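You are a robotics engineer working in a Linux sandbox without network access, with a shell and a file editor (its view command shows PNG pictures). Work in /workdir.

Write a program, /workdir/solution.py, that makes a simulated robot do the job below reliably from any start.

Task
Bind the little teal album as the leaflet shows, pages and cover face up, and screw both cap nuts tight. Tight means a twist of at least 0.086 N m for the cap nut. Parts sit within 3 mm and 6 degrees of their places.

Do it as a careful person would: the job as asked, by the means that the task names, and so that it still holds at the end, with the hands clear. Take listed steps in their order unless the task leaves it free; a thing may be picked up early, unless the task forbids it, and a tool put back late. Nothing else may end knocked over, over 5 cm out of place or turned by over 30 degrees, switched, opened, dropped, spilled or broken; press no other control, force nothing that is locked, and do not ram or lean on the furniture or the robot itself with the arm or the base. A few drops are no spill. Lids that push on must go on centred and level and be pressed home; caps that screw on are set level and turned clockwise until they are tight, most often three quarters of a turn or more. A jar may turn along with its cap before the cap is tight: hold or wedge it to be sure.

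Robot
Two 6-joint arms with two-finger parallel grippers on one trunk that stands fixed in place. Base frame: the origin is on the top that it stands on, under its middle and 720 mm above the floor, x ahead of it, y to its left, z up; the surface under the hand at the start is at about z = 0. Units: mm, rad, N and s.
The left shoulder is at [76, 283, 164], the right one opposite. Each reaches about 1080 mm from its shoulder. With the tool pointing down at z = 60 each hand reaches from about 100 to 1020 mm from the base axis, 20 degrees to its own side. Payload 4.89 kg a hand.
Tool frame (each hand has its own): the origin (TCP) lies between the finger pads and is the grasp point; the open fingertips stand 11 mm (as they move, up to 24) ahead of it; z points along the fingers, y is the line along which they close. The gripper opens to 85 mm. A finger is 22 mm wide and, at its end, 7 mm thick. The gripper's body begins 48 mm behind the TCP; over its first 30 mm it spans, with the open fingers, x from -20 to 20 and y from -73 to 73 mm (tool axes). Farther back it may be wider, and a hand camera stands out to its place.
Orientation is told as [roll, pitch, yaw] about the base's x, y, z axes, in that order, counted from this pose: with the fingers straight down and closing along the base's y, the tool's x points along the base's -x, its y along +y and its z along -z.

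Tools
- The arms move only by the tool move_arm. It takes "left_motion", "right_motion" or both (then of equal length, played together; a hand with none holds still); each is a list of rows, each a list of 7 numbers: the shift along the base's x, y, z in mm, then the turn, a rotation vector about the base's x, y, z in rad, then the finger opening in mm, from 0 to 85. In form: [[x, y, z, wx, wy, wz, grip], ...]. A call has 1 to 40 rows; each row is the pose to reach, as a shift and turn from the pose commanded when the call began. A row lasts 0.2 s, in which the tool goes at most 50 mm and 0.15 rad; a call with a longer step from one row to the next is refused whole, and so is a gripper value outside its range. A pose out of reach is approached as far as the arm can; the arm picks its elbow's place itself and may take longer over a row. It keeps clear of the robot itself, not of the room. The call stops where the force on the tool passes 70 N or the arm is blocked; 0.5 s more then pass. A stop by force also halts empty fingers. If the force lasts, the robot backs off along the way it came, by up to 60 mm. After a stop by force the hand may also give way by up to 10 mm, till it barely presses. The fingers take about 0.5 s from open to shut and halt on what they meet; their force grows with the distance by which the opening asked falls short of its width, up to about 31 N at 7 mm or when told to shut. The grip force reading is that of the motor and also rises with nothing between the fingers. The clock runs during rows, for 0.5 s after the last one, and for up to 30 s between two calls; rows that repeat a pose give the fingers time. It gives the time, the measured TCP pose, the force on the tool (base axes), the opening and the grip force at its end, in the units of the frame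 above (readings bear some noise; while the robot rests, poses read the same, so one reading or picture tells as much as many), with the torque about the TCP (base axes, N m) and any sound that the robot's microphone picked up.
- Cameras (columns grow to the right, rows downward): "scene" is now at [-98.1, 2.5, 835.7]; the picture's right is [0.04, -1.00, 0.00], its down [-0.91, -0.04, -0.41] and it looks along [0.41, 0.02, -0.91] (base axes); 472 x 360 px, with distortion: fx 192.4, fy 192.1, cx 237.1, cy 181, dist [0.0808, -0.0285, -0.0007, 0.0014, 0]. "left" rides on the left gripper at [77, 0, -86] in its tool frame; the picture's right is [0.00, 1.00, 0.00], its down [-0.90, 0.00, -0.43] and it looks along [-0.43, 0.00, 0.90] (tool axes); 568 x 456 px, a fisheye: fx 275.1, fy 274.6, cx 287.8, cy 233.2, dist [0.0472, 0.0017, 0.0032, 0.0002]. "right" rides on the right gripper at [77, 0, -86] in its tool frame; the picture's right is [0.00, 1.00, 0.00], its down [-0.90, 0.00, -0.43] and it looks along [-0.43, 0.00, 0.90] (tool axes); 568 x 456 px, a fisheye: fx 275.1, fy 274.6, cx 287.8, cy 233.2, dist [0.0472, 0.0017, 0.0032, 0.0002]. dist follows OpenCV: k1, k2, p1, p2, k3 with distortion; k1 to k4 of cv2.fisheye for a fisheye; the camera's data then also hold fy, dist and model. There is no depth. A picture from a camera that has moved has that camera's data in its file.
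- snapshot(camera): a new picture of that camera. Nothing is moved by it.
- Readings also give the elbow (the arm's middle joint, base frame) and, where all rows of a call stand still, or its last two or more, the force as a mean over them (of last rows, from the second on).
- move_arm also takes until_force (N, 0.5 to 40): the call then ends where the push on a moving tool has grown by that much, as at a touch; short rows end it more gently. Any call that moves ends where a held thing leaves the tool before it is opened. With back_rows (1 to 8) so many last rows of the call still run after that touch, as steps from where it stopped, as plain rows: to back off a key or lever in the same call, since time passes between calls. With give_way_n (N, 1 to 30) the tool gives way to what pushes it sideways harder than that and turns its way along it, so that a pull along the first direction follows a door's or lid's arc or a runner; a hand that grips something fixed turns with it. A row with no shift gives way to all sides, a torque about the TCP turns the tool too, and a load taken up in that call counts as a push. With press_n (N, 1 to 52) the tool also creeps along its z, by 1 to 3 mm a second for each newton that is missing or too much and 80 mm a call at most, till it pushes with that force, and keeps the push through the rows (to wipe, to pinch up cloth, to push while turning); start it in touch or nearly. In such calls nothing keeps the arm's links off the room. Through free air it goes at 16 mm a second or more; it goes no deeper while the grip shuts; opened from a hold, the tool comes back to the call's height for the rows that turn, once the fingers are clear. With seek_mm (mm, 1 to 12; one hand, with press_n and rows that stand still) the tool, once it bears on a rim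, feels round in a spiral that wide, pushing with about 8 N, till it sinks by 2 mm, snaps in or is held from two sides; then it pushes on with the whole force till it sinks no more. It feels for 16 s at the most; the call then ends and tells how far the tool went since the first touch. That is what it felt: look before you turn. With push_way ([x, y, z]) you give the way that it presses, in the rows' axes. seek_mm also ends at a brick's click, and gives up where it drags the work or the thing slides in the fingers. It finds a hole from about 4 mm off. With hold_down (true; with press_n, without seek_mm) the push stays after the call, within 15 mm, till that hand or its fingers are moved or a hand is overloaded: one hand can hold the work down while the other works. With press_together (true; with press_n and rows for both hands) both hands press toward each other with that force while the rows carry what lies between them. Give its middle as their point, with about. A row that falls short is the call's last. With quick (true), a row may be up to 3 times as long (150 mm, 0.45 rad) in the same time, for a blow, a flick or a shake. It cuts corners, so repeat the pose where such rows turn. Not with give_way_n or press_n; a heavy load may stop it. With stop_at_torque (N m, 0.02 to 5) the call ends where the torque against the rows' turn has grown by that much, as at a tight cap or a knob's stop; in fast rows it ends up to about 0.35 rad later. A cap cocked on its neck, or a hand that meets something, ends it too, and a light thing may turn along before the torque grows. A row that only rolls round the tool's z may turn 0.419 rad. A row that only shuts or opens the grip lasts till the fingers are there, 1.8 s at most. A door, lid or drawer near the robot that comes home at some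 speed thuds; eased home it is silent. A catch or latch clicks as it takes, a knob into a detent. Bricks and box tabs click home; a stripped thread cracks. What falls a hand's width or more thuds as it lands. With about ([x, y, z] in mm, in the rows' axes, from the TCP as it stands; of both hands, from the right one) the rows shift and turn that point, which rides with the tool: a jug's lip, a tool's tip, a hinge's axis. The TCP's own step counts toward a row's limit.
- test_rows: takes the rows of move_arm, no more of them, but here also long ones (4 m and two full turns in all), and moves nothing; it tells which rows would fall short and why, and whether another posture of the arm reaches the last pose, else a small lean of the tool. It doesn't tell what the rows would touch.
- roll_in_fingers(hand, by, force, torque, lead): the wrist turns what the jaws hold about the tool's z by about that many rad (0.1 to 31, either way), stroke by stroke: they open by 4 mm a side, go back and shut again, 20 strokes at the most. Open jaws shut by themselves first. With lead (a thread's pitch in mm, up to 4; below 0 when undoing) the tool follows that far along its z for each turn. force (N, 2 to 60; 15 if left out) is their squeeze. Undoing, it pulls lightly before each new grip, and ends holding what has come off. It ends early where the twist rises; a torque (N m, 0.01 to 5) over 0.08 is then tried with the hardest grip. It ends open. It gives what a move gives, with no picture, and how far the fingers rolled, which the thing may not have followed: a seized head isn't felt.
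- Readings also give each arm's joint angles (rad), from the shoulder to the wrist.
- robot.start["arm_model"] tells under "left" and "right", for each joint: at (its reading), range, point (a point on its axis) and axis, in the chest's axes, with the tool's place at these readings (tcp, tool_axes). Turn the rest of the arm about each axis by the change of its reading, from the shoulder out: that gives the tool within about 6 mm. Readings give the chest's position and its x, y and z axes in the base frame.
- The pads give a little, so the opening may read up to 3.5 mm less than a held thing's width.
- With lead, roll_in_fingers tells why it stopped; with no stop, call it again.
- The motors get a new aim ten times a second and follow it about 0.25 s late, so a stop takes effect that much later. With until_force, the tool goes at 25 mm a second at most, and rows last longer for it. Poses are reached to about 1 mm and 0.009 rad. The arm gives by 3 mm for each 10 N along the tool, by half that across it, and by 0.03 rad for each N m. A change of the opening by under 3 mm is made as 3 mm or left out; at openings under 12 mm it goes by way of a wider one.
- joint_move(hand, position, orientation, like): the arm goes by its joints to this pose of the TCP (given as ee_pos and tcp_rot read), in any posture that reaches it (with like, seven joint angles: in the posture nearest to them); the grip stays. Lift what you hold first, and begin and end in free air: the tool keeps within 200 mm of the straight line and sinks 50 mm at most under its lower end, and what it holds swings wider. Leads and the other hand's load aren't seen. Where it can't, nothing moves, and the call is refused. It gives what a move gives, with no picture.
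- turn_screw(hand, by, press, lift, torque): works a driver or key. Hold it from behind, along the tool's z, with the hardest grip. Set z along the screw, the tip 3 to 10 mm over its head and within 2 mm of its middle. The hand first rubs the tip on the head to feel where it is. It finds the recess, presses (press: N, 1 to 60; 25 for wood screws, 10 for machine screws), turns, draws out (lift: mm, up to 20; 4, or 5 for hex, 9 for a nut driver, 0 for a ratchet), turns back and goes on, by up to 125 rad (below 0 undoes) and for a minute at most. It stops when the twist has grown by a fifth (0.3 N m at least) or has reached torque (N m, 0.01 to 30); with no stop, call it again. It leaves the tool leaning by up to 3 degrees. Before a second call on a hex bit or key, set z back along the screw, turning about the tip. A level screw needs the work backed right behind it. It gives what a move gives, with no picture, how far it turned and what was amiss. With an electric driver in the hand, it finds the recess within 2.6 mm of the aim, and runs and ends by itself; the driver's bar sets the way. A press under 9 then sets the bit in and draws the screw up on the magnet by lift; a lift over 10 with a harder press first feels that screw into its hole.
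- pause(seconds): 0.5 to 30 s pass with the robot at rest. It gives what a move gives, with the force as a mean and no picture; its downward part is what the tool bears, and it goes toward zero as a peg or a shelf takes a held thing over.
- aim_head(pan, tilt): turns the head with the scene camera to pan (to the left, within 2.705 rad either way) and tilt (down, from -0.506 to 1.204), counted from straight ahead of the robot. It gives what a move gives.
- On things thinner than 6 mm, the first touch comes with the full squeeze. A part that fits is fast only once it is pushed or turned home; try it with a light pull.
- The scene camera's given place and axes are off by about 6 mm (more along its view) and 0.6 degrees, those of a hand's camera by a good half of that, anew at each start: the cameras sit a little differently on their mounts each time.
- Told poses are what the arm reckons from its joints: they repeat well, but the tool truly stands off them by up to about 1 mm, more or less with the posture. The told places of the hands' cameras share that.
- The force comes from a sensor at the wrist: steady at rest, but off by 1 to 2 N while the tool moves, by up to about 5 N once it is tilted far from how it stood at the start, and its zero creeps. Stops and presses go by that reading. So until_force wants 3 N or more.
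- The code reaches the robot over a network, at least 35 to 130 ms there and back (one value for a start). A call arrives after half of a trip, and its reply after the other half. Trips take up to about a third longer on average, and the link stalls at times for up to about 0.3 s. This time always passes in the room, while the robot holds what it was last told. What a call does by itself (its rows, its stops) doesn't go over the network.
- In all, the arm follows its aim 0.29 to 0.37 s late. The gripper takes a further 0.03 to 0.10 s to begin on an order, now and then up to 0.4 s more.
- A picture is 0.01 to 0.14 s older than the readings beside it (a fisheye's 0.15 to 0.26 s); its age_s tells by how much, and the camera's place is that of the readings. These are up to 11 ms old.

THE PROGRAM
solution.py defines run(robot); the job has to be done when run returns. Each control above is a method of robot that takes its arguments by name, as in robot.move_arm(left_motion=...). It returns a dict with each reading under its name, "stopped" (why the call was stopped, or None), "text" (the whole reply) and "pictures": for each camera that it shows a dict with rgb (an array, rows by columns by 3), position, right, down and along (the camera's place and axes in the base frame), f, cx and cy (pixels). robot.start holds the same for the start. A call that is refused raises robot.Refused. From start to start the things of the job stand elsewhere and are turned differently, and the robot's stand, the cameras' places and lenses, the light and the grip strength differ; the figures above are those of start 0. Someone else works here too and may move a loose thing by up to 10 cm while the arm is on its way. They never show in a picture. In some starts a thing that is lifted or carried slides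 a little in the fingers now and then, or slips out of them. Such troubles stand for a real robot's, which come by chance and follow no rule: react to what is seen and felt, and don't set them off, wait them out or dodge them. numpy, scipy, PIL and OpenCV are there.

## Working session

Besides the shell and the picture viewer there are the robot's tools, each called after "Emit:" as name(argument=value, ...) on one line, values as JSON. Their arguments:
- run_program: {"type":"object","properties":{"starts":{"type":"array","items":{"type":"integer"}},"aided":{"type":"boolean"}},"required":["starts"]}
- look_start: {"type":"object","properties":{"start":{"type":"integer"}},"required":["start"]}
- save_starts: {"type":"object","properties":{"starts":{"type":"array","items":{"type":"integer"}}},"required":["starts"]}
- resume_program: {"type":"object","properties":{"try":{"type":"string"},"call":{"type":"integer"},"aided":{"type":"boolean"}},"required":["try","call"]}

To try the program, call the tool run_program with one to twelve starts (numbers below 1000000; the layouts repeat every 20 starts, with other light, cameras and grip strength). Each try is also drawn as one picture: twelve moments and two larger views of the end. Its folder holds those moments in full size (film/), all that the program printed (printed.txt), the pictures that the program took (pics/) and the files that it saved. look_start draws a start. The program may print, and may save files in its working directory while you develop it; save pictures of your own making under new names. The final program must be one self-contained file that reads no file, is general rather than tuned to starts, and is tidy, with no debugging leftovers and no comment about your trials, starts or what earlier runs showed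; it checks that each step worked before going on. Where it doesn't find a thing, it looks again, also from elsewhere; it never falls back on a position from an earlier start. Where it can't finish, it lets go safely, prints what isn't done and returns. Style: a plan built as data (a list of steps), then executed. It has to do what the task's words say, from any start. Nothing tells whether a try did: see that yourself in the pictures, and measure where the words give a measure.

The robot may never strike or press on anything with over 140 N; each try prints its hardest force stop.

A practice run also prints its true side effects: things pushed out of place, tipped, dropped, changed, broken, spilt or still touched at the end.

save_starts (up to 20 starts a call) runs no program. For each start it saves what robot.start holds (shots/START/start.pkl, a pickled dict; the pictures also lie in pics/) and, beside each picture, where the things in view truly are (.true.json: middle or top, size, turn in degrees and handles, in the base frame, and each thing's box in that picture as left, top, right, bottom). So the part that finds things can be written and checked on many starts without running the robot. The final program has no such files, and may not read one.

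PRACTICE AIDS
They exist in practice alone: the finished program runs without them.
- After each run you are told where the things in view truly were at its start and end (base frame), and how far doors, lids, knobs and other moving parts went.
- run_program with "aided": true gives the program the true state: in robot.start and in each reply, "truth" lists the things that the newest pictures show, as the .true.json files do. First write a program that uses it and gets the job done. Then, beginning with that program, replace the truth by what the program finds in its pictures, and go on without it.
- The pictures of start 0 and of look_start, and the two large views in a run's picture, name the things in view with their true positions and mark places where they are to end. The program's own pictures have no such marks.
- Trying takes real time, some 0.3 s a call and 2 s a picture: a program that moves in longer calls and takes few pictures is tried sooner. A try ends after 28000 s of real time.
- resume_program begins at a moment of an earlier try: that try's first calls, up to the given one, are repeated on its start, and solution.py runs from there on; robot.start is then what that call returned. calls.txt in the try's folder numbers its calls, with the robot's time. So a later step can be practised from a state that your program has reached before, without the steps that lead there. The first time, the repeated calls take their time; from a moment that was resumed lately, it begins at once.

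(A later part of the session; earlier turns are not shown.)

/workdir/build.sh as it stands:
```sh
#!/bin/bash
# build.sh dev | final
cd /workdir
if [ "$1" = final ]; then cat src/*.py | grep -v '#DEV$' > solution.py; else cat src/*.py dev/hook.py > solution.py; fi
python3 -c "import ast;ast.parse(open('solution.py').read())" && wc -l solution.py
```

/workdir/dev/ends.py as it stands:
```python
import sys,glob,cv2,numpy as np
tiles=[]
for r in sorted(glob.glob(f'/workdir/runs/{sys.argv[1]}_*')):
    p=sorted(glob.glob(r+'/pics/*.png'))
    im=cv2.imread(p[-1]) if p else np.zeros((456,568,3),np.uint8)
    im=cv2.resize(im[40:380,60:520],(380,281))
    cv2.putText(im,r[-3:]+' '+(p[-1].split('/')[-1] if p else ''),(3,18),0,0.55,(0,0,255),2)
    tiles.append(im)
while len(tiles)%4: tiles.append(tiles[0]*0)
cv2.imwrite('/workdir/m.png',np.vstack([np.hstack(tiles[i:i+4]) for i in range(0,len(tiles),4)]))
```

```bash
cd /workdir && sed -n '/def look_from_both_ends/,/def pick/p' src/60_job.py
```

```text
    def look_from_both_ends(self, hand, album):
        spot = placed(album, POST_TIPS.mean(0))
        return [self.look_at(hand, spot, heading_of(album) + turned, 45) for turned in (0, np.pi)]

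    def check_album(self, hand):
        """Measure the album anew from both ends, unless it is covered: by its top leaf, and within
        the play of that leaf's holes by the posts. A leaf that has come off is wanted again."""
        views, layers = self.look_from_both_ends(hand, hand.jig), self.bench.layers()[:-3:-1]
        top, *under = (measured(part.kind, hand.jig @ part.pose, views, (14, 9, 6, 4, 3, 2), LYING) for part in layers)
        note("album", hand.name, top.kind.name, desc(top.pose), [round(part.score, 2) for part in (top, *under)])  #DEV
        if top.score < PLAUSIBLE and any(part.score > 0.75 for part in under):
            self.bench.unbind()
            raise Mishap(f"the {top.kind.name} has come off the posts")
        holes = placed(top.pose @ inverse(layers[0].pose), POST_TIPS)
        tips = posts_near(holes if top.score > PLAUSIBLE else placed(hand.jig, POST_TIPS), views)
        if self.bench.out_of_jig(holes if top.score > PLAUSIBLE else tips) or top.score < CERTAIN and len(tips) < 2:
            self.seek_album(hand, views)
        if top.score > (PLAUSIBLE if len(tips) == 2 else CERTAIN):
            tips = tips if len(tips) == 2 else placed(hand.jig, POST_TIPS)
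            first, second = holes + np.clip(tips - holes, -HOLE_PLAY, HOLE_PLAY)
            spine = level((first + second) / 2, np.arctan2(*(second - first)[1::-1]))
            hand.jig, hand.unsure = spine @ frame((0, -POST_Y, -POST_HEIGHT)), False

    def seek_album(self, hand, views):
        """Put the album back if it is out of its jig: then its posts show in the holes of
        its top leaf, or of one that has fallen over them, but not at their own places."""
        bench, layers = self.bench, self.bench.layers()
        views = views + [self.look_at(hand, hand.jig[:3, 3], np.pi / 2, 150)]
        wide = [layer for layer in layers if layer.kind is not SPACER][-1]
        leaves = [(leaf, layers[-1]) for leaf in find(layers[-1].kind, views) if leaf.score > SURE]
        leaves += [(leaf, Part(leaf.kind, bench.next_layer(leaf.kind))) for leaf in bench.loose if leaf.kind is not NUT]
        for leaf, layer in sorted(leaves, key=lambda pair: np.linalg.norm(pair[0].middle - bench.jig[:3, 3])):
            backward = leaf.kind is SPACER and leaf.pose[:3, 0] @ hand.jig[:3, 0] < 0
            album = level(leaf.middle, heading_of(leaf.pose) + np.pi * backward) @ inverse(layer.pose)
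            offset = (album - hand.jig)[:3, 3]
            if not bench.out_of_jig(placed(album, POST_TIPS)) or tilt_of(leaf.pose) > 0.25 \
                    or np.linalg.norm(offset) > 130 or abs(offset[2] - 2) > 6:
                continue
            near, guide = self.look_from_both_ends(hand, album), wide if leaf.kind is SPACER else layer
            album = fit_outline(guide.kind, album @ guide.pose, near).pose @ inverse(guide.pose)
            note("album?", leaf.kind.name, desc(album), round(leaf.score, 2))  #DEV
            tips = placed(album, POST_TIPS)
            # Brass hardly shows on yellow: of a bound page it is enough that the posts are gone from their places.
            if layer.kind is not YELLOW or leaf in bench.loose or posts_near(placed(bench.jig, POST_TIPS), near):
                tips = posts_near(tips, near)
            if bench.out_of_jig(tips):
                self.return_album(hand, Part(BACK, album))
                raise Mishap("the album had to be put back in its jig")

    def return_album(self, first, album):
        """Take the album by the back cover's edges, set it in the jig and rub it down."""
        self.bench.loose = [part for part in self.bench.loose if part not in self.bench.lying_on(album)]
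        for hand in sorted(self.hands, key=lambda hand: hand is not first):
            grasp = self.choose_grasp(self.use(hand), album)
            if grasp:
                break
        else:
            raise Mishap("there is no room to grasp the album")
        note("album grasp", desc(album.pose), desc(grasp.tool), grasp.opening, round(grasp.cost, 2))  #DEV
        for each in self.hands:
            each.jig, each.unsure = at_height(self.bench.jig, each.jig[2, 3]), True
        self.travel(hand, *grasp.approach(), grip=grasp.opening)
        hand.move(advanced(grasp.tool, -28))
        self.close_on(hand, album, grasp)
        hand.move(shifted(hand.aim, UP * 30), step=6.0)
        tool = hand.jig @ inverse(hand.load.pose)
        self.travel(hand, shifted(tool, UP * 20), tool)
        hand.settle(shifted(tool, UP * 6))
        hand.feel(shifted(hand.aim, UP * -9))
        self.let_go(hand, 8.0)
        self.touch_spine(hand, self.bench.height)
        hand.rub()

    def carry_to_album(self, hand, place):
        """Bring the held part to this pose in the back cover's frame, wherever that is by then."""
        self.travel(hand, hand.jig @ place @ inverse(hand.load.pose))
        if not self.board_stays():
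            self.travel(hand, hand.jig @ place @ inverse(hand.load.pose))
        self.check_load(hand)

    # ------------------------------------------------------------ picking up and laying down

    def locate(self, kind):
        """The loose part of that kind to deal with first; looks round if any is missing."""
        bench = self.bench
        for lookouts in LOOKOUTS:
            for hand in sorted(self.hands, key=lambda hand: hand is not self.busy):
                if len(bench.lying(kind)) < bench.wanted[kind]:
                    bench.refresh(self.look_round(hand, lookouts))
        if not bench.lying(kind):
            raise Mishap(f"no {kind.name} is to be seen")
        for part in bench.on_album():
            if part.kind is kind:
                return part
            self.lay_down(self.take(part))

        def trouble(part):
            grasp = best_grasp(bench, self.hand_for(part.middle), part)
            return 5 * len(bench.lying_on(part)) + (grasp.cost if grasp else 20) + part.failures
        return min(bench.lying(kind), key=trouble)

    def inspect(self, hand, part):
        """Measure the part from close by: narrow parts from the side too."""
        grasp = best_grasp(self.bench, hand, part)
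        yaw = yaw_and_lean(grasp.tool)[0] if grasp else heading_of(part.pose)
        views, side = [], np.copysign(np.pi / 2, -part.pose[:3, 2] @ turn(UP * yaw)[:, 1])
        for turned in (side, 0) if part.kind.width < 30 else (0,):
            views.append(self.look_at(hand, part.middle, yaw + turned))
            self.bench.refresh(views[-1:])
            if part not in self.bench.loose:
                raise Mishap(f"the {part.kind.name} is no longer where it was")
        now = self.bench.settled(sighted(part.kind, part.pose, views, (6, 4, 3, 2, 2)), views)
        note("inspect", part.kind.name, desc(now.pose), round(now.score, 2), "TIPPED" * now.tipped)  #DEV
        if now.score < PLAUSIBLE:
            self.bench.loose.remove(part)
            raise Mishap(f"the {part.kind.name} is not clearly seen")
        part.pose, part.tipped = now.pose, now.tipped
        return views

    def take(self, part, aside=()):
        """Pick the part up, first setting aside what is in the way. Gives the hand."""
        bench = self.bench
        hand = self.use(self.hand_for(part.middle))
        views = self.inspect(hand, part)
        grasp = self.choose_grasp(hand, part)
        others = [other for other in bench.loose if other is not part and other not in aside]
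        in_the_way = [other for other in bench.lying_on(part) if other in others]
        if not grasp:
            in_the_way += [other for other in others
                           if other.box().distance(part.middle) < 100 and best_grasp(bench, hand, part, [other])
                           and not best_grasp(bench, hand, part)]
        if in_the_way:
            note("in the way", in_the_way[0].kind.name)  #DEV
            self.lay_down(self.take(in_the_way[0], (*aside, part)), away_from=part)
            return self.take(part, (*aside, in_the_way[0]))
        poor = grasp and grasp.cost > 2.9 and not on_edge(part)
        awkward = not grasp or part.failures % 4 == 3 or (poor and (part.failures or len(self.pushed) < 2))
        if awkward and not bench.on_posts(part) and self.push_clear(hand, part):
            raise Mishap(f"the {part.kind.name} had to be pushed clear first")
        if not grasp:
            raise Mishap(f"there is no room to grasp the {part.kind.name}")
        note("grasp", desc(grasp.tool), "open", grasp.opening, "grounded", grasp.grounded, "cost", round(grasp.cost, 2))  #DEV
        self.travel(hand, *grasp.approach(), grip=grasp.opening)
        hand.move(advanced(grasp.tool, -28))
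        view = hand.look()
        now = sighted(part.kind, part.pose, [view], (5, 3, 2))
        note("last look", desc(now.pose), round(now.score, 2))  #DEV
        part.failures += 1
        if now.score < PLAUSIBLE or np.linalg.norm(view.project(now.middle) - view.project(part.middle)) > 9:
            bench.refresh([view])
            raise Mishap(f"the {part.kind.name} has moved")
        if not part.tipped:
            pose = bench.settled(measured(part.kind, part.pose, views + [view], (3, 2)), views + [view]).pose
            grasp.tool, part.pose = pose @ inverse(part.pose) @ grasp.tool, pose
        self.close_on(hand, part, grasp)
        bench.loose.remove(part)
        self.pushed.clear()
        hand.move(shifted(hand.aim, UP * 30), step=6.0)
        self.check_load(hand)
        return hand

    def choose_grasp(self, hand, part):
        """The best grasp that the arm can reach; after failures, another one."""
        skipped = 12 * (part.failures // 2 % 3)
        options = itertools.chain(*(itertools.islice(grasps(self.bench, hand, part), *span)
                                    for span in ((skipped, 120), (skipped,))))
        return next((grasp for grasp in options if self.route(hand, *grasp.approach())), None)

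    def push_clear(self, hand, part):
        """Push a part that cannot be grasped to a better place; False if there is no way to."""
        for tool, shift in itertools.islice(pushes(self.bench, hand, part, self.pushed), 120):
            way = [shifted(tool, offset) for offset in (UP * 35, UP * -2, shift, shift + UP * 35)]
            if self.route(hand, *way):
                note("push", part.kind.name, desc(tool), "by", shift)  #DEV
                self.travel(hand, *way, grip=0.0)
                if not hand.feel(shifted(tool, UP * 4), step=4.0) and not hand.feel(shifted(tool, UP * -2.6)):
                    hand.move(shifted(tool, UP * 0.3), step=4.0)    # there is no floor here: keep over what lies ahead
                blocked = hand.feel(shifted(hand.aim, shift), force=5.0, step=4.0)
                back = shifted(hand.aim, -3 * unit(shift))
                hand.move(back, shifted(back, UP * 35), step=8.0)
                self.pushed += [shift] * (3 if blocked else 1)
                self.doubt_album()    # the board may have slid along
                self.bench.loose.remove(part)
                self.bench.refresh([self.look_at(hand, part.middle + shift / 2, yaw_and_lean(tool)[0], 120)])
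                return True
        return False

    def close_on(self, hand, part, grasp):
        """Lower the fingers round the part and shut them."""
        kind = part.kind
        lunge = tip_reach(kind.width) - tip_reach(grasp.opening)    # the tips go forward as they shut
        touched = hand.feel(advanced(grasp.tool, -4), step=2.5) \
            or hand.feel(advanced(grasp.tool, lunge + 2.5 if grasp.grounded else 0), step=0.8)
        short = placed(inverse(hand.pose), grasp.tool[:3, 3])[2]
        if touched and short > 2.0:
            raise Mishap(f"the fingers met something above the {kind.name}")
        back = lunge - 0.4 if touched and lunge > 0.8 else 0.0
        sunk = self.bench.depth_in_stack(placed(advanced(hand.pose, -back), finger_points(kind.width)))
        note("sunk", round(sunk, 2)) if sunk else None  #DEV
        if sunk > 1.0 and kind is not BACK:
            back += sunk    # or the fingers would take hold of the album as well
        if back:
            hand.move(advanced(hand.aim, -back))
        hand.set_grip(0.0 if on_edge(part) else kind.width - SQUEEZE)
        held = inverse(hand.pose) @ (level(part.middle, yaw_and_lean(hand.pose)[0]) if kind is NUT else part.pose)
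        hand.load = Part(kind, shifted(held, (0, -held[1, 3], 0)), failures=part.failures)
        note("gripped", "opening", hand.opening, "force", hand.reading("finger_force"), hand.reading("force"), "short", round(short, 2))  #DEV
        if not hand.holding or hand.opening > kind.width + 2 or hand.reading("finger_force") < 9:
            hand.load = None
            raise Mishap(f"the fingers did not take hold of the {kind.name}")

    def check_load(self, hand):
        """Measure the held part in the fingers. Gives its pose in the base frame."""
        load = hand.load
        if not hand.holding:
            raise Mishap(f"the {load.kind.name} slipped out of the fingers")
        view = hand.look()
        best = in_fingers(Part(load.kind, view.tool @ load.pose), view)
        load.score = best.score
        note("in hand", desc(inverse(view.tool @ frame(axes=FINGERS_DOWN)) @ best.pose), round(best.score, 2), "was", desc(frame(axes=FINGERS_DOWN) @ load.pose), "opening", hand.opening)  #DEV
        if best.score > PLAUSIBLE:
            load.pose = inverse(view.tool) @ best.pose
        return view.tool @ load.pose

    def lay_down(self, hand, away_from=None):
        """Lay the held part flat on a free place of the board."""
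        bench, load = self.bench, hand.load
        roll = np.arctan2(-load.pose[1, 2], -load.pose[2, 2]) if load.kind is SPACER else 0.0
        upright = hand.opening < 8 or abs(roll) > 0.6
        held = frame(load.pose[:3, 3], turn((0.6, 0, 0)) @ FINGERS_DOWN) if upright else load.pose
        for place in bench.free_places(hand, load.kind, hand.aim):
            tool = place @ inverse(held)
            tool = shifted(tool, UP * (bench.board[2, 3] - hand.hull(tool)[:, 2].min()))
            far_enough = away_from is None or away_from.box().distance(place[:3, 3]) > 50
            if far_enough and bench.allows(hand, tool, spare=4.0) and self.route(hand, shifted(tool, UP * 30), tool):
                break
        else:
            raise Mishap(f"there is no free place for the {load.kind.name}")
        note("lay down", load.kind.name, desc(place), "on edge", upright)  #DEV
        self.travel(hand, shifted(tool, UP * 30), tool)
        if not hand.feel(shifted(tool, UP * 6), force=4.0, step=3.0):
            hand.feel(shifted(tool, UP * -3))
        if upright:
            hand.move(shifted(hand.aim, UP * 5))
        self.let_go(hand, 14.0)
        bench.loose.append(Part(load.kind, place, failures=max(0, load.failures - 1)))
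< truncated lines 247-302 >
...f, hand, kind):
        """Where the next leaf belongs."""
        return hand.jig @ self.bench.next_layer(kind)

    def stack(self, leaves):
        """Thread the last of these leaves, and before it any other that has come off again."""
        for kind in leaves[len(self.bench.bound):]:
            self.thread(kind)

    def thread(self, kind):
        """Put the next leaf over both posts."""
        part = self.locate(kind)
        hand = self.use(self.hand_for(part.middle))
        if hand.unsure:
            self.check_album(hand)
        if self.bench.on_posts(part) and part.failures != 1:
            self.bench.loose.remove(part)
        elif self.bench.off_posts(part.holes()).max() < 5.5 and not self.pushed:    # it lies on the posts' tips
            self.bench.loose.remove(part)
            self.pushed.append(np.zeros(3))
            self.press_spine(hand, self.bench.height + kind.thickness)
        else:
            hides_album = hand.unsure and part in self.bench.on_album()
            hand = self.take(part)
            if hides_album:
                raise Mishap(f"the {kind.name} had to be taken off the album first")
            load = hand.load
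            if load.score < PLAUSIBLE or overhang(kind, load.pose) > MOST_OVERHANG \
                    or tilt_of(load.pose) > MOST_TILT or hand.opening < kind.width - 5 or abs(load.middle[0]) > 42:
                raise Mishap(f"the {kind.name} sits askew in the fingers")
            self.lower_onto_posts(hand)
            self.let_go(hand, 8.0)
        self.press_home(hand, kind)

    def lower_onto_posts(self, hand):
        load = hand.load
        seats = [self.seat(hand, load.kind) @ frame(axes=turn(UP * angle))
                 for angle in ((0, np.pi) if load.kind is SPACER else (0,))]
        seat = min(seats, key=lambda seat: abs(hand.wrist_angle(seat @ inverse(load.pose))[0]))
        tips = hand.jig[2, 3] + POST_HEIGHT
        over = at_height(inverse(hand.jig) @ seat, POST_HEIGHT + load.kind.thickness + 2.5)
        self.carry_to_album(hand, shifted(over, UP * (DROOP + 12)))
        for dx, dy in ((0, 0), (0, 0), (0.7, 0), (-0.7, 0), (0, 0.7), (0, -0.7)):
            self.line_up(hand, hand.jig @ over @ frame((dx, dy, 0)))
            if overhang(load.kind, load.pose) > MOST_OVERHANG + 1:
                raise Mishap(f"the {load.kind.name} has slid in the fingers")
            floor = hand.jig[2, 3] + self.bench.crest + 0.8
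            hand.feel(shifted(hand.aim, UP * (floor - hand.hull(hand.pose)[:, 2].min())))
            part = Part(load.kind, self.check_load(hand))
            note("lowered", desc(part.pose), "holes", placed(inverse(hand.jig), part.holes()).ravel())  #DEV
            if load.score > PLAUSIBLE and part.holes()[:, 2].max() - load.kind.thickness < tips - 2.5:
                return
            hand.move(shifted(hand.aim, UP * (tips + 8 - part.box().corners()[:, 2].min())), step=6.0)
        self.doubt_album()
        raise Mishap(f"the {load.kind.name} does not go over the posts")

    def line_up(self, hand, goal):
        """Bring the held part to this pose, as the camera sees it."""
        load, nudge = hand.load, np.zeros(3)
        for _ in range(5):
            tool = shifted(goal @ inverse(load.pose), nudge)
            hand.move(shifted(tool, UP * 4), tool, step=4.0)
            before, part = load.pose, Part(load.kind, self.check_load(hand))
            if load.score < PLAUSIBLE:
                raise Mishap(f"the {load.kind.name} is not clearly seen in the fingers")
            if tilt_of(load.pose) > MOST_TILT + 0.05:
                raise Mishap(f"the {load.kind.name} has tipped in the fingers")
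            wanted = Part(load.kind, goal)
            misses = (wanted.middle - part.middle)[None] if load.kind is NUT else wanted.holes() - part.holes()
            note("line up", misses.ravel(), "nudge", nudge)  #DEV
            if np.linalg.norm(misses[:, :2], axis=1).max() < 0.5 and np.abs(misses[:, 2]).max() < 1.5:
                return
            if np.linalg.norm(before[:3, 3] - load.pose[:3, 3]) < 0.8:
                nudge += 0.6 * np.clip(misses.mean(0), -1, 1) * (1, 1, 0)

    def leaf_on_posts(self, hand, kind):
        """The next leaf as it lies or hangs on the posts; None if it is not there. One that lies
        against the posts can look much the same, so that is tried as well."""
        seat, along = self.seat(hand, kind), np.copysign(np.pi / 2, yaw_and_lean(hand.aim)[0])
        views = [self.look_at(hand, seat[:3, 3], yaw, 55) for yaw in (along, 0.0)]
        part = measured(kind, seat, views, (3, 2, 2), THREADED)
        for offset, freedom in ASTRAY:
            if part.score < 0.75:
                other = measured(kind, seat @ offset, views, (6, 4, 3, 2), freedom)
                part = other if other.score > part.score + 0.1 else part
        note("on posts?", desc(part.pose), round(part.score, 2), "rise", placed(inverse(seat), part.holes())[:, 2])  #DEV
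        return part if part.score > SURE and self.bench.on_posts(part) and part.middle[2] > seat[2, 3] - 2 else None

    def press_home(self, hand, kind):
        """See that the leaf lies down on the stack; while it hangs on the posts, press and rub it."""
        seat, felt_down = self.seat(hand, kind), False
        for _ in range(5):
            part = self.leaf_on_posts(hand, kind)
            if part is None:
                self.doubt_album()
                self.bench.refresh([self.look_at(hand, seat[:3, 3], np.pi / 2, 120)])
                raise Mishap(f"the {kind.name} did not stay on the posts")
            rise = placed(inverse(seat), part.holes())[:, 2]
            if part.score > CERTAIN and np.abs(rise).max() < (2.6 if felt_down else 1.3):
                return self.bench.bind(part)
            felt_down = self.press_spine(hand, self.bench.height + kind.thickness)
        part.failures = 1
        self.bench.loose.append(part)
        raise Mishap(f"the {kind.name} does not lie down on the stack")

    def touch_spine(self, hand, height):
        """Press between the posts. True if the stack is felt at this height."""
        press = tool_pose(placed(hand.jig, (0, POST_Y, height + tip_reach(0))), heading_of(hand.jig))
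        self.travel(hand, shifted(press, UP * (POST_HEIGHT + 12 - height)), grip=0.0)
        hand.feel(shifted(press, UP * -3), force=6.0)
        return abs(hand.pose[2, 3] - press[2, 3]) < 1.0

    def press_spine(self, hand, height):
        """The same, but anything higher is rubbed down."""
        down = self.touch_spine(hand, height)
        if not down:
            hand.rub()
        return down

    # ------------------------------------------------------------ the cap nuts

    def screw(self):
        """Set a cap nut on a free post, unless one stands there already, and turn it tight."""
        bench = self.bench
        nut = next((nut for nut in bench.lying(NUT) if bench.on_posts(nut)), None)
        if nut:
            hand = self.use(self.busy or self.hand_for(nut.middle))
        else:
            nut = self.locate(NUT)
            hand = self.take(nut)
            if nut.tipped:
                self.stand_up(hand, nut.tipped)
                raise Mishap("the cap nut had to be stood upright first")
            if not held_squarely(hand.load) or not bench.stands_level(nut):
                raise Mishap("the cap nut has to be stood level first")
            nut = self.set_on_post(hand, np.array([bench.free_posts()[0], POST_Y, POST_HEIGHT]))
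        self.tighten(hand, nut)

    def stand_up(self, hand, quarters):
        """Set the held nut down where the hand has room to swing, and tip it over so many times."""
        bench, obstacles = self.bench, [self.bench.leaflet, *self.bench.obstacles()]
        for place in bench.free_places(hand, NUT, hand.aim):
            tool = shifted(place @ inverse(hand.load.pose), UP * 10)
            sweep = swing(place, 0.0, TAKING_PITCH) + swing(place, TAKING_PITCH, TIPPED_PITCHES[0])
            hull = np.vstack([hand.hull(shifted(pose, UP * -12), NUT.width + 8) for pose in sweep])
            wrists = np.array([placed(pose, UP * -WRIST_BEHIND) for pose in sweep])
            if all(hand.reaches(pose, 4.0) for pose in sweep) and bench.leaflet.distance(wrists).min() > 200 \
                    and all(box.distance(hull).min() > 3 for box in obstacles) and self.route(hand, tool, *sweep):
                break
        else:
            raise Mishap("there is no room to turn the cap nut over")
        note("stand up", quarters, desc(place))  #DEV
        self.travel(hand, tool, *sweep)
        hand.feel(shifted(tool, UP * -14))
        self.let_go(hand, 8.0)
        bench.loose.append(Part(NUT, place))
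        pitch = 0.0
        for tipped in TIPPED_PITCHES[-quarters:]:
            for onward, opening in ((TAKING_PITCH, NUT.width - SQUEEZE), (tipped, NUT.width + 8)):
                hand.move(*swing(place, pitch, onward))
                hand.feel(shifted(hand.aim, UP * -11))
                hand.set_grip(opening)
                note("quarter", hand.opening, hand.reading("finger_force"))  #DEV
                pitch = onward
        hand.move(*swing(place, pitch, 0.0))

    def set_on_post(self, hand, place):
        """Lower the held nut till the post is inside it. Gives the nut as it stands there."""
        tip = placed(hand.jig, place)
        axes = hand.upright_over(tip)[:3, :3] @ hand.load.pose[:3, :3]
        self.carry_to_album(hand, inverse(hand.jig) @ frame(tip + UP * (NUT.thickness + 26), axes))
        post = fit_outline(POST, hand.jig @ frame(place), [hand.look()], (8, 5, 3, 2, 2), LYING)
        note("post", post.pose[:3, 3] - tip, round(post.support, 2))  #DEV
        tip = post.pose[:3, 3] if post.support > 0.6 else placed(hand.jig, place)
        over = frame(tip + UP * (NUT.thickness + 2.0), axes)
        for dx, dy in ((0, 0), (0, 0), (1.2, 0), (-1.2, 0), (0, 1.2), (0, -1.2)):
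            self.line_up(hand, shifted(over, (dx, dy, 0)))
            if not held_squarely(hand.load):
                raise Mishap("the cap nut has slid in the fingers")
            # The thread's catching may be felt before the nut is right down, so feel twice.
            lowest = shifted(hand.aim, UP * -9)
            touched = all(hand.feel(lowest, force=4.0, step=0.7) for _ in range(2))
            nut = Part(NUT, self.check_load(hand))
            foot = min(nut.middle[2], hand.pose[2, 3] - NUT_GRIP) - NUT.thickness
            note("nut bottom over tip", nut.middle[2] - NUT.thickness - tip[2], foot - tip[2], (nut.middle - over[:3, 3])[:2])  #DEV
            if touched and foot < tip[2] - 1.7:
                self.bench.loose.append(nut)
                return nut
            hand.move(shifted(hand.aim, UP * 4), step=4.0)
        raise Mishap("the cap nut does not go over the post")

    def nut_on_post(self, hand, post_x):
        """The nut that stands or sits on that post; None if there is none."""
        tip = placed(hand.jig, (post_x, POST_Y, POST_HEIGHT))
        views = [self.look_at(hand, tip, yaw, 50) for yaw in (np.pi / 2, 0.0)]
        tops = (hand.jig[2, 3] + self.bench.height + NUT.thickness, tip[2] + NUT.thickness - 3.5)
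        nut = max((measured(NUT, frame((*tip[:2], top)), views) for top in tops), key=lambda nut: nut.score)
        note("nut", desc(nut.pose), round(nut.score, 2), "over its seat", round(nut.middle[2] - tops[0], 2))  #DEV
        return nut if nut.score > PLAUSIBLE and self.bench.on_posts(nut) else None

    def tighten(self, hand, nut):
        """Turn the nut down the post till it has twice withstood the torque; then see that it is down."""
        post_x = np.copysign(HOLE_X, placed(inverse(hand.jig), nut.middle)[0])
        post = hand.jig @ frame((post_x, POST_Y, self.bench.height))
        seated, withstood = post[2, 3] + NUT.thickness, 0
        if hand.load and abs(hand.load.middle[0]) > 1.2:
            hand.set_grip(NUT.width + 8)
            hand.load = None
        for torque in TORQUES:
            if not hand.load:
                tool = hand.upright_over(at_height(post, nut.middle[2] + NUT_GRIP)[:3, 3])
                if np.linalg.norm((hand.aim - tool)[:3, 3]) > 8:
                    self.travel(hand, shifted(tool, UP * 20), grip=NUT.width + 8)
                hand.settle(tool)
            angle, borne = hand.roll(6.0 if withstood else 14.0, torque)
            nut.pose = at_height(nut.pose, max(seated, nut.middle[2] - THREAD_PITCH * angle / (2 * np.pi)))
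            withstood += borne > 1.15 * TIGHT
            if withstood > 1 and borne > 1.15 * TIGHT:
                break
        hand.move(advanced(hand.aim, -22), step=8.0)
        seen = self.nut_on_post(hand, post_x)
        if seen is None:
            self.bench.loose.remove(nut)
            raise Mishap("the cap nut did not stay on its post")
        nut.pose = seen.pose
        if withstood < 2 or seen.middle[2] > seated + 3.0:
            raise Mishap("the cap nut does not come tight")
        self.bench.loose.remove(nut)
        self.bench.bind(seen)

    # ------------------------------------------------------------ finishing

    def withdraw(self):
        if self.busy:
            self.park(self.busy)

    def release(self):
        """Set whatever is still held straight down."""
        for hand in self.hands:
            if hand.holding:
                self.use(hand).feel(shifted(hand.aim, -UP * hand.hull(hand.aim)[:, 2].min()), force=4.0, step=4.0)
                self.let_go(hand, 8.0)

    def persist(self, step, arguments):
        """Carry out a step, beginning it anew after a mishap. Gives None, or the last mishap."""
        for attempt in range(TRIES):
            try:
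                if attempt:
                    self.tidy_hand()
                return step(self, *arguments)
            except (Mishap, self.robot.Refused, ValueError) as mishap:
                note("MISHAP", mishap)  #DEV
                reason = str(mishap)
                print(f"Setback: {reason}")
        return reason


LEAVES = [YELLOW, SPACER, PINK, SPACER, CREAM, FRONT]

PLAN = [
    ("find the album and its parts", Job.survey, ()),
    *[(f"thread the {kind.name} onto the posts", Job.stack, (LEAVES[:count],)) for count, kind in enumerate(LEAVES, 1)],
    ("screw the first cap nut tight", Job.screw, ()),
    ("screw the second cap nut tight", Job.screw, ()),
    ("take the hands away", Job.withdraw, ()),
]


def run(robot):
    job = Job(robot, LEAVES + [NUT, NUT])
    for index, (name, step, arguments) in enumerate(PLAN):
        note("=====", name)  #DEV
        reason = job.persist(step, arguments)
        if reason:
            for way_out in (Job.tidy_hand, Job.release, Job.withdraw):
                job.persist(way_out, ())
            print(f"Stopped: {reason}. Not done:", "; ".join(name for name, _, _ in PLAN[index:-1]))
            return
    print("The album is bound.")
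```

```bash
cd /workdir && ./build.sh final && cmp solution.py /tmp/final_057cand.py && grep -n "^TRIES" solution.py && python3 -m pyflakes solution.py 2>/dev/null; cp -r src /tmp/src_057
```

```text
2049 solution.py
1341:TRIES = 20
```

Emit:
run_program(starts=[130,131,132,133,134,135,136,137,138,139])

```text
start 130: the program ran to its end; ended at 869 s after 363 calls; force stops 0; side effects: none; picture: runs/058_start130/film.png
truly, at the start (base frame, mm): yellow album page middle [340.0, -255.0, 9.0], turned 53.0 degrees; spacer strip middle [210.0, 41.0, 7.0], turned 5.0 degrees; pink album page middle [461.0, 312.0, 8.0], turned 23.0 degrees; spacer strip middle [399.0, -451.0, 17.0], turned -166.0 degrees; cream album page middle [395.0, 105.0, 17.0], turned -91.0 degrees; front cover middle [290.0, -395.0, 18.0], turned -88.0 degrees; cap nut middle [213.0, -165.0, 9.0], turned 152.0 degrees; cap nut middle [397.0, -501.0, 12.0], turned 139.0 degrees; album leaflet middle [570.0, -65.0, 133.0], turned -90.0 degrees; quilt square middle [818.0, -382.0, 160.0], its own corners [[973.0, -210.0, 160.0], [669.0, -227.0, 163.0], [674.0, -534.0, 161.0], [977.0, -518.0, 167.0]], 100% lying open; iron heat dial middle [820.0, 45.0, 238.0], turned to 0.0 degrees (shut 0.0, open 270.0); ironing board middle [820.0, -350.0, -281.0], turned -90.0 degrees; iron middle [820.0, 60.0, 235.0], turned -90.0 degrees; album project board middle [340.0, -65.0, 8.0], turned -90.0 degrees; back cover middle [300.0, -65.0, 20.0], turned -90.0 degrees
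truly, at the end (base frame, mm): yellow album page middle [300.0, -66.0, 11.0], turned -89.0 degrees; pink album page middle [301.0, -65.0, 17.0], turned -90.0 degrees; front cover middle [300.0, -65.0, 23.0], turned -89.0 degrees; cap nut middle [320.0, -105.0, 30.0], turned -5.0 degrees; cap nut middle [320.0, -25.0, 30.0], turned 179.0 degrees; album leaflet middle [570.0, -65.0, 133.0], turned -90.0 degrees
truly, parts that move: iron heat dial turns from 0 (shut) to 270 (open) degrees: 0 at the start, 0 to 0 on the way, 0 at the end
Setback: the cap nut has to be stood level first
The album is bound.

start 131: the program ran to its end; ended at 1009 s after 416 calls; force stops 0; side effects: none; picture: runs/058_start131/film.png
truly, at the start (base frame, mm): yellow album page middle [380.0, -203.0, 16.0], turned -11.0 degrees; spacer strip middle [243.0, 99.0, 8.0], turned -15.0 degrees; pink album page middle [331.0, 245.0, 14.0], turned -164.0 degrees; spacer strip middle [426.0, -344.0, 13.0], turned 96.0 degrees; cream album page middle [397.0, 56.0, 17.0], turned -116.0 degrees; front cover middle [290.0, -395.0, 18.0], turned -88.0 degrees; cap nut middle [275.0, -289.0, 12.0], turned -147.0 degrees; cap nut middle [445.0, -422.0, 12.0], turned -53.0 degrees; album leaflet middle [570.0, -65.0, 133.0], turned -90.0 degrees; iron heat dial middle [820.0, 45.0, 238.0], turned to 0.0 degrees (shut 0.0, open 270.0); quilt square middle [818.0, -382.0, 160.0], its own corners [[973.0, -210.0, 160.0], [669.0, -228.0, 163.0], [674.0, -534.0, 161.0], [977.0, -518.0, 167.0]], 100% lying open; iron middle [820.0, 60.0, 235.0], turned -90.0 degrees; ironing board middle [820.0, -350.0, -281.0], turned -90.0 degrees; album project board middle [340.0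, -65.0, 8.0], turned -90.0 degrees; back cover middle [300.0, -65.0, 20.0], turned -90.0 degrees
truly, at the end (base frame, mm): yellow album page middle [300.0, -66.0, 12.0], turned -89.0 degrees; pink album page middle [300.0, -66.0, 17.0], turned -89.0 degrees; front cover middle [300.0, -66.0, 23.0], turned -89.0 degrees; cap nut middle [320.0, -105.0, 30.0], turned -163.0 degrees; cap nut middle [320.0, -25.0, 30.0], turned -22.0 degrees; album leaflet middle [570.0, -65.0, 133.0], turned -90.0 degrees
truly, parts that move: iron heat dial turns from 0 (shut) to 270 (open) degrees: 0 at the start, 0 to 0 on the way, 0 at the end
Setback: the yellow page had to be pushed clear first
Setback: the pink page had to be pushed clear first
Setback: the pink page has moved
Setback: the pink page slipped out of the fingers
The album is bound.

start 132: the program ran to its end; ended at 833 s after 337 calls; force stops 0; side effects: none; picture: runs/058_start132/film.png
truly, at the start (base frame, mm): yellow album page middle [417.0, -188.0, 19.0], turned -97.0 degrees; spacer strip middle [219.0, 133.0, 7.0], turned -82.0 degrees; pink album page middle [436.0, 240.0, 14.0], turned -134.0 degrees; spacer strip middle [371.0, -482.0, 8.0], turned 7.0 degrees; cream album page middle [391.0, 46.0, 16.0], turned -90.0 degrees; front cover middle [290.0, -395.0, 18.0], turned -88.0 degrees; cap nut middle [325.0, 80.0, 12.0], turned 2.0 degrees; cap nut middle [247.0, -40.0, 12.0], turned 107.0 degrees; album leaflet middle [570.0, -65.0, 133.0], turned -90.0 degrees; iron heat dial middle [820.0, 45.0, 238.0], turned to 0.0 degrees (shut 0.0, open 270.0); iron middle [820.0, 60.0, 235.0], turned -90.0 degrees; quilt square middle [818.0, -382.0, 160.0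], its own corners [[973.0, -210.0, 160.0], [669.0, -227.0, 163.0], [674.0, -534.0, 161.0], [977.0, -518.0, 167.0]], 100% lying open; album project board middle [340.0, -65.0, 8.0], turned -90.0 degrees; back cover middle [300.0, -65.0, 20.0], turned -90.0 degrees; ironing board middle [820.0, -350.0, -281.0], turned -90.0 degrees
truly, at the end (base frame, mm): yellow album page middle [300.0, -64.0, 12.0], turned -90.0 degrees; pink album page middle [300.0, -64.0, 17.0], turned -90.0 degrees; front cover middle [300.0, -64.0, 23.0], turned -90.0 degrees; cap nut middle [319.0, -25.0, 30.0], turned -49.0 degrees; cap nut middle [320.0, -105.0, 30.0], turned 45.0 degrees; album leaflet middle [570.0, -65.0, 133.0], turned -90.0 degrees; quilt square middle [818.0, -382.0, 160.0], its own corners [[973.0, -210.0, 160.0], [669.0, -227.0, 163.0], [674.0, -534.0, 161.0], [977.0, -518.0, 167.0]], 100% lying open
truly, parts that move: iron heat dial turns from 0 (shut) to 270 (open) degrees: 0 at the start, 0 to 0 on the way, 0 at the end
The album is bound.

start 133: the program ran to its end; ended at 999 s after 429 calls; force stops 0; side effects: none; picture: runs/058_start133/film.png
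truly, at the start (base frame, mm): yellow album page middle [375.0, -196.0, 17.0], turned -162.0 degrees; spacer strip middle [375.0, 297.0, 15.0], turned 81.0 degrees; pink album page middle [208.0, 149.0, 8.0], turned 45.0 degrees; spacer strip middle [433.0, -435.0, 8.0], turned 89.0 degrees; cream album page middle [403.0, 27.0, 15.0], turned 113.0 degrees; front cover middle [290.0, -395.0, 18.0], turned -88.0 degrees; cap nut middle [223.0, -46.0, 12.0], turned 52.0 degrees; cap nut middle [226.0, -299.0, 12.0], turned 55.0 degrees; iron heat dial middle [820.0, 45.0, 238.0], turned to 0.0 degrees (shut 0.0, open 270.0); album leaflet middle [570.0, -65.0, 133.0], turned -90.0 degrees; iron middle [820.0, 60.0, 235.0], turned -90.0 degrees; quilt square middle [818.0, -382.0, 160.0], its own corners [[973.0, -210.0, 160.0], [669.0, -228.0, 163.0], [674.0, -534.0, 161.0], [977.0, -518.0, 167.0]], 100% lying open; album project board middle [340.0, -65.0, 8.0], turned -90.0 degrees; ironing board middle [820.0, -350.0, -281.0], turned -90.0 degrees; back cover middle [300.0, -65.0, 20.0], turned -90.0 degrees
truly, at the end (base frame, mm): yellow album page middle [300.0, -65.0, 11.0], turned -90.0 degrees; pink album page middle [300.0, -65.0, 17.0], turned -90.0 degrees; front cover middle [299.0, -65.0, 23.0], turned -90.0 degrees; cap nut middle [319.0, -25.0, 30.0], turned 20.0 degrees; cap nut middle [320.0, -105.0, 30.0], turned -61.0 degrees; album leaflet middle [570.0, -65.0, 133.0], turned -90.0 degrees
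truly, parts that move: iron heat dial turns from 0 (shut) to 270 (open) degrees: 0 at the start, 0 to 0 on the way, 0 at the end
Setback: the left hand was stopped: stopped in row 6 (left hand): the held thing left the tool; the commanded pose is now the measured one
Setback: the right hand was stopped: stopped in row 15 (right hand): the held thing left the tool; the commanded pose is now the measured one
Setback: the right hand was stopped: stopped in row 20 (right hand): the held thing left the tool; the commanded pose is now the measured one
Setback: the cap nut has to be stood level first
The album is bound.

start 134: the program ran to its end; ended at 847 s after 341 calls; force stops 0; side effects: none; picture: runs/058_start134/film.png
truly, at the start (base frame, mm): yellow album page middle [386.0, -287.0, 19.0], turned -93.0 degrees; spacer strip middle [394.0, 194.0, 18.0], turned 127.0 degrees; pink album page middle [393.0, 373.0, 9.0], turned 23.0 degrees; spacer strip middle [240.0, -237.0, 8.0], turned 2.0 degrees; cream album page middle [395.0, -6.0, 13.0], turned 67.0 degrees; front cover middle [290.0, -395.0, 18.0], turned -88.0 degrees; cap nut middle [222.0, -78.0, 12.0], turned 135.0 degrees; cap nut middle [466.0, -460.0, 9.0], turned -56.0 degrees; album leaflet middle [570.0, -65.0, 133.0], turned -90.0 degrees; iron heat dial middle [820.0, 45.0, 238.0], turned to 0.0 degrees (shut 0.0, open 270.0); iron middle [820.0, 60.0, 235.0], turned -90.0 degrees; quilt square middle [818.0, -382.0, 160.0], its own corners [[973.0, -210.0, 160.0], [669.0, -228.0, 163.0], [674.0, -534.0, 161.0], [977.0, -518.0, 167.0]], 100% lying open; ironing board middle [820.0, -350.0, -281.0], turned -90.0 degrees; album project board middle [340.0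, -65.0, 8.0], turned -90.0 degrees; back cover middle [300.0, -65.0, 20.0], turned -90.0 degrees
truly, at the end (base frame, mm): yellow album page middle [301.0, -65.0, 12.0], turned -90.0 degrees; pink album page middle [300.0, -65.0, 17.0], turned -90.0 degrees; front cover middle [300.0, -65.0, 23.0], turned -90.0 degrees; cap nut middle [320.0, -25.0, 30.0], turned 89.0 degrees; cap nut middle [320.0, -105.0, 30.0], turned -101.0 degrees; album leaflet middle [570.0, -65.0, 133.0], turned -90.0 degrees
truly, parts that move: iron heat dial turns from 0 (shut) to 270 (open) degrees: 0 at the start, 0 to 0 on the way, 0 at the end
Setback: the cap nut has to be stood level first
The album is bound.

start 135: the program ran to its end; ended at 1389 s after 430 calls; force stops 0; side effects: none; picture: runs/058_start135/film.png
truly, at the start (base frame, mm): yellow album page middle [374.0, -158.0, 15.0], turned -39.0 degrees; spacer strip middle [291.0, 205.0, 18.0], turned 64.0 degrees; pink album page middle [418.0, 349.0, 14.0], turned -180.0 degrees; spacer strip middle [215.0, -249.0, 12.0], turned 134.0 degrees; cream album page middle [378.0, 183.0, 15.0], turned 32.0 degrees; front cover middle [290.0, -345.0, 18.0], turned -88.0 degrees; cap nut middle [247.0, -134.0, 12.0], turned -79.0 degrees; cap nut middle [246.0, 1.0, 12.0], turned -134.0 degrees; album leaflet middle [570.0, -15.0, 133.0], turned -90.0 degrees; quilt square middle [818.0, -332.0, 160.0], its own corners [[973.0, -160.0, 160.0], [669.0, -178.0, 163.0], [674.0, -484.0, 161.0], [977.0, -468.0, 167.0]], 100% lying open; album project board middle [340.0, -15.0, 8.0], turned -90.0 degrees; ironing board middle [820.0, -300.0, -281.0], turned -90.0 degrees; back cover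 middle [300.0, -15.0, 20.0], turned -90.0 degrees; iron heat dial middle [820.0, 95.0, 238.0], turned to 0.0 degrees (shut 0.0, open 270.0); iron middle [820.0, 110.0, 235.0], turned -90.0 degrees
truly, at the end (base frame, mm): yellow album page middle [300.0, -15.0, 11.0], turned -90.0 degrees; pink album page middle [300.0, -15.0, 17.0], turned -90.0 degrees; front cover middle [300.0, -15.0, 23.0], turned -91.0 degrees; cap nut middle [320.0, 25.0, 30.0], turned -97.0 degrees; cap nut middle [320.0, -55.0, 30.0], turned -164.0 degrees
truly, parts that move: iron heat dial turns from 0 (shut) to 270 (open) degrees: 0 at the start, 0 to 0 on the way, 0 at the end
Setback: the right hand was stopped: stopped in row 7 (right hand): the held thing left the tool; the commanded pose is now the measured one
Setback: the yellow page had to be pushed clear first
Setback: the right hand was stopped: stopped in row 7 (right hand): the held thing left the tool; the commanded pose is now the measured one
Setback: the fingers did not take hold of the yellow page
The album is bound.

start 136: the program ran to its end; ended at 1042 s after 471 calls; force stops 0; side effects: none; picture: runs/058_start136/film.png
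truly, at the start (base frame, mm): yellow album page middle [347.0, -206.0, 16.0], turned 91.0 degrees; spacer strip middle [284.0, 141.0, 8.0], turned -76.0 degrees; pink album page middle [385.0, 389.0, 14.0], turned 128.0 degrees; spacer strip middle [411.0, -418.0, 7.0], turned 8.0 degrees; cream album page middle [345.0, 155.0, 17.0], turned -91.0 degrees; front cover middle [240.0, -345.0, 18.0], turned -88.0 degrees; cap nut middle [310.0, -303.0, 12.0], turned 173.0 degrees; cap nut middle [302.0, -345.0, 12.0], turned 111.0 degrees; iron heat dial middle [770.0, 95.0, 238.0], turned to 0.0 degrees (shut 0.0, open 270.0); iron middle [770.0, 110.0, 235.0], turned -90.0 degrees; quilt square middle [768.0, -332.0, 160.0], its own corners [[923.0, -160.0, 160.0], [619.0, -178.0, 163.0], [624.0, -484.0, 161.0], [927.0, -468.0, 167.0]], 100% lying open; ironing board middle [770.0, -300.0, -281.0], turned -90.0 degrees; album leaflet middle [529.0, 57.0, 133.0], turned -90.0 degrees
truly, at the end (base frame, mm): yellow album page middle [251.0, -16.0, 12.0], turned -89.0 degrees; pink album page middle [251.0, -16.0, 17.0], turned -90.0 degrees; front cover middle [251.0, -16.0, 23.0], turned -90.0 degrees; cap nut middle [270.0, 24.0, 30.0], turned -176.0 degrees; cap nut middle [270.0, -55.0, 30.0], turned 127.0 degrees; quilt square middle [768.0, -332.0, 160.0], its own corners [[923.0, -160.0, 160.0], [619.0, -178.0, 163.0], [624.0, -484.0, 161.0], [927.0, -468.0, 167.0]], 100% lying open; album leaflet middle [529.0, 57.0, 133.0], turned -90.0 degrees
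truly, parts that move: iron heat dial turns from 0 (shut) to 270 (open) degrees: 0 at the start, 0 to 0 on the way, 0 at the end
Setback: the right hand was stopped: stopped in row 5 (right hand): the held thing left the tool; the commanded pose is now the measured one
Setback: the yellow page had to be pushed clear first
Setback: the yellow page had to be pushed clear first
Setback: the yellow page had to be taken off the album first
Setback: the right hand was stopped: stopped in row 13 (right hand): the held thing left the tool; the commanded pose is now the measured one
Setback: the right hand was stopped: stopped in row 5 (right hand): the held thing left the tool; the commanded pose is now the measured one
The album is bound.

start 137: the program ran to its end; ended at 850 s after 349 calls; force stops 0; side effects: none; picture: runs/058_start137/film.png
truly, at the start (base frame, mm): yellow album page middle [362.0, -238.0, 14.0], turned -29.0 degrees; spacer strip middle [409.0, 178.0, 8.0], turned 4.0 degrees; pink album page middle [426.0, 256.0, 15.0], turned 28.0 degrees; spacer strip middle [327.0, -436.0, 19.0], turned -118.0 degrees; cream album page middle [343.0, 91.0, 12.0], turned 63.0 degrees; front cover middle [290.0, -395.0, 18.0], turned -88.0 degrees; cap nut middle [228.0, 26.0, 12.0], turned -76.0 degrees; cap nut middle [213.0, -139.0, 9.0], turned -54.0 degrees; album leaflet middle [570.0, -65.0, 133.0], turned -90.0 degrees; iron heat dial middle [820.0, 45.0, 238.0], turned to 0.0 degrees (shut 0.0, open 270.0); iron middle [820.0, 60.0, 235.0], turned -90.0 degrees; quilt square middle [818.0, -382.0, 160.0], its own corners [[973.0, -210.0, 160.0], [669.0, -227.0, 163.0], [674.0, -534.0, 161.0], [977.0, -518.0, 167.0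]], 100% lying open; album project board middle [340.0, -65.0, 8.0], turned -90.0 degrees; ironing board middle [820.0, -350.0, -281.0], turned -90.0 degrees; back cover middle [300.0, -65.0, 20.0], turned -90.0 degrees
truly, at the end (base frame, mm): yellow album page middle [300.0, -65.0, 11.0], turned -89.0 degrees; pink album page middle [300.0, -65.0, 17.0], turned -90.0 degrees; front cover middle [300.0, -65.0, 23.0], turned -90.0 degrees; cap nut middle [319.0, -25.0, 30.0], turned -134.0 degrees; cap nut middle [320.0, -105.0, 30.0], turned 160.0 degrees; album leaflet middle [570.0, -65.0, 133.0], turned -90.0 degrees
truly, parts that move: iron heat dial turns from 0 (shut) to 270 (open) degrees: 0 at the start, 0 to 0 on the way, 0 at the end
Setback: the cap nut has to be stood level first
The album is bound.

start 138: the program ran to its end; ended at 844 s after 341 calls; force stops 0; side effects: none; picture: runs/058_start138/film.png
truly, at the start (base frame, mm): yellow album page middle [380.0, -216.0, 16.0], turned 48.0 degrees; spacer strip middle [251.0, 177.0, 12.0], turned -16.0 degrees; pink album page middle [468.0, 238.0, 8.0], turned 111.0 degrees; spacer strip middle [332.0, -360.0, 18.0], turned 144.0 degrees; cream album page middle [421.0, 76.0, 15.0], turned -94.0 degrees; front cover middle [290.0, -395.0, 18.0], turned -88.0 degrees; cap nut middle [324.0, 61.0, 12.0], turned -175.0 degrees; cap nut middle [245.0, -242.0, 12.0], turned -67.0 degrees; album leaflet middle [570.0, -65.0, 133.0], turned -90.0 degrees; iron heat dial middle [820.0, 45.0, 238.0], turned to 0.0 degrees (shut 0.0, open 270.0); iron middle [820.0, 60.0, 235.0], turned -90.0 degrees; quilt square middle [818.0, -382.0, 160.0], its own corners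 [[973.0, -210.0, 160.0], [669.0, -227.0, 163.0], [674.0, -534.0, 161.0], [977.0, -518.0, 167.0]], 100% lying open; album project board middle [340.0, -65.0, 8.0], turned -90.0 degrees; back cover middle [300.0, -65.0, 20.0], turned -90.0 degrees; ironing board middle [820.0, -350.0, -281.0], turned -90.0 degrees
truly, at the end (base frame, mm): yellow album page middle [300.0, -65.0, 11.0], turned -89.0 degrees; pink album page middle [300.0, -65.0, 17.0], turned -89.0 degrees; front cover middle [300.0, -65.0, 23.0], turned -90.0 degrees; cap nut middle [320.0, -104.0, 30.0], turned 132.0 degrees; cap nut middle [320.0, -24.0, 30.0], turned -67.0 degrees; album leaflet middle [570.0, -65.0, 133.0], turned -90.0 degrees
truly, parts that move: iron heat dial turns from 0 (shut) to 270 (open) degrees: 0 at the start, 0 to 0 on the way, 0 at the end
The album is bound.

start 139: the program ran to its end; ended at 922 s after 397 calls; force stops 0; side effects: none; picture: runs/058_start139/film.png
truly, at the start (base frame, mm): yellow album page middle [404.0, -160.0, 16.0], turned -105.0 degrees; spacer strip middle [304.0, 158.0, 13.0], turned -116.0 degrees; pink album page middle [393.0, 299.0, 16.0], turned 102.0 degrees; spacer strip middle [444.0, -366.0, 8.0], turned -176.0 degrees; cream album page middle [374.0, 55.0, 17.0], turned 92.0 degrees; front cover middle [290.0, -395.0, 18.0], turned -88.0 degrees; cap nut middle [316.0, -196.0, 12.0], turned 135.0 degrees; cap nut middle [213.0, -267.0, 9.0], turned -146.0 degrees; album leaflet middle [570.0, -65.0, 133.0], turned -90.0 degrees; iron heat dial middle [820.0, 45.0, 238.0], turned to 0.0 degrees (shut 0.0, open 270.0); quilt square middle [818.0, -382.0, 160.0], its own corners [[973.0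, -210.0, 160.0], [669.0, -228.0, 163.0], [674.0, -534.0, 161.0], [977.0, -518.0, 167.0]], 100% lying open; iron middle [820.0, 60.0, 235.0], turned -90.0 degrees; ironing board middle [820.0, -350.0, -281.0], turned -90.0 degrees; album project board middle [340.0, -65.0, 8.0], turned -90.0 degrees
truly, at the end (base frame, mm): yellow album page middle [300.0, -66.0, 11.0], turned -89.0 degrees; pink album page middle [300.0, -65.0, 17.0], turned -89.0 degrees; front cover middle [300.0, -66.0, 23.0], turned -89.0 degrees; cap nut middle [319.0, -26.0, 30.0], turned 124.0 degrees; cap nut middle [320.0, -106.0, 30.0], turned 104.0 degrees; album leaflet middle [570.0, -65.0, 133.0], turned -90.0 degrees
truly, parts that move: iron heat dial turns from 0 (shut) to 270 (open) degrees: 0 at the start, 0 to 0 on the way, 0 at the end
Setback: the left hand was stopped: stopped in row 11 (left hand): the held thing left the tool; the commanded pose is now the measured one
Setback: the cap nut has to be stood level first
The album is bound.
```

```bash
cd /workdir && cp solution.py /tmp/final_058.py && python3 dev/ends.py 058 && ls -la m.png
```

```text
-rw-r--r-- 1 agent agent 1466560 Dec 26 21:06 m.png
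```

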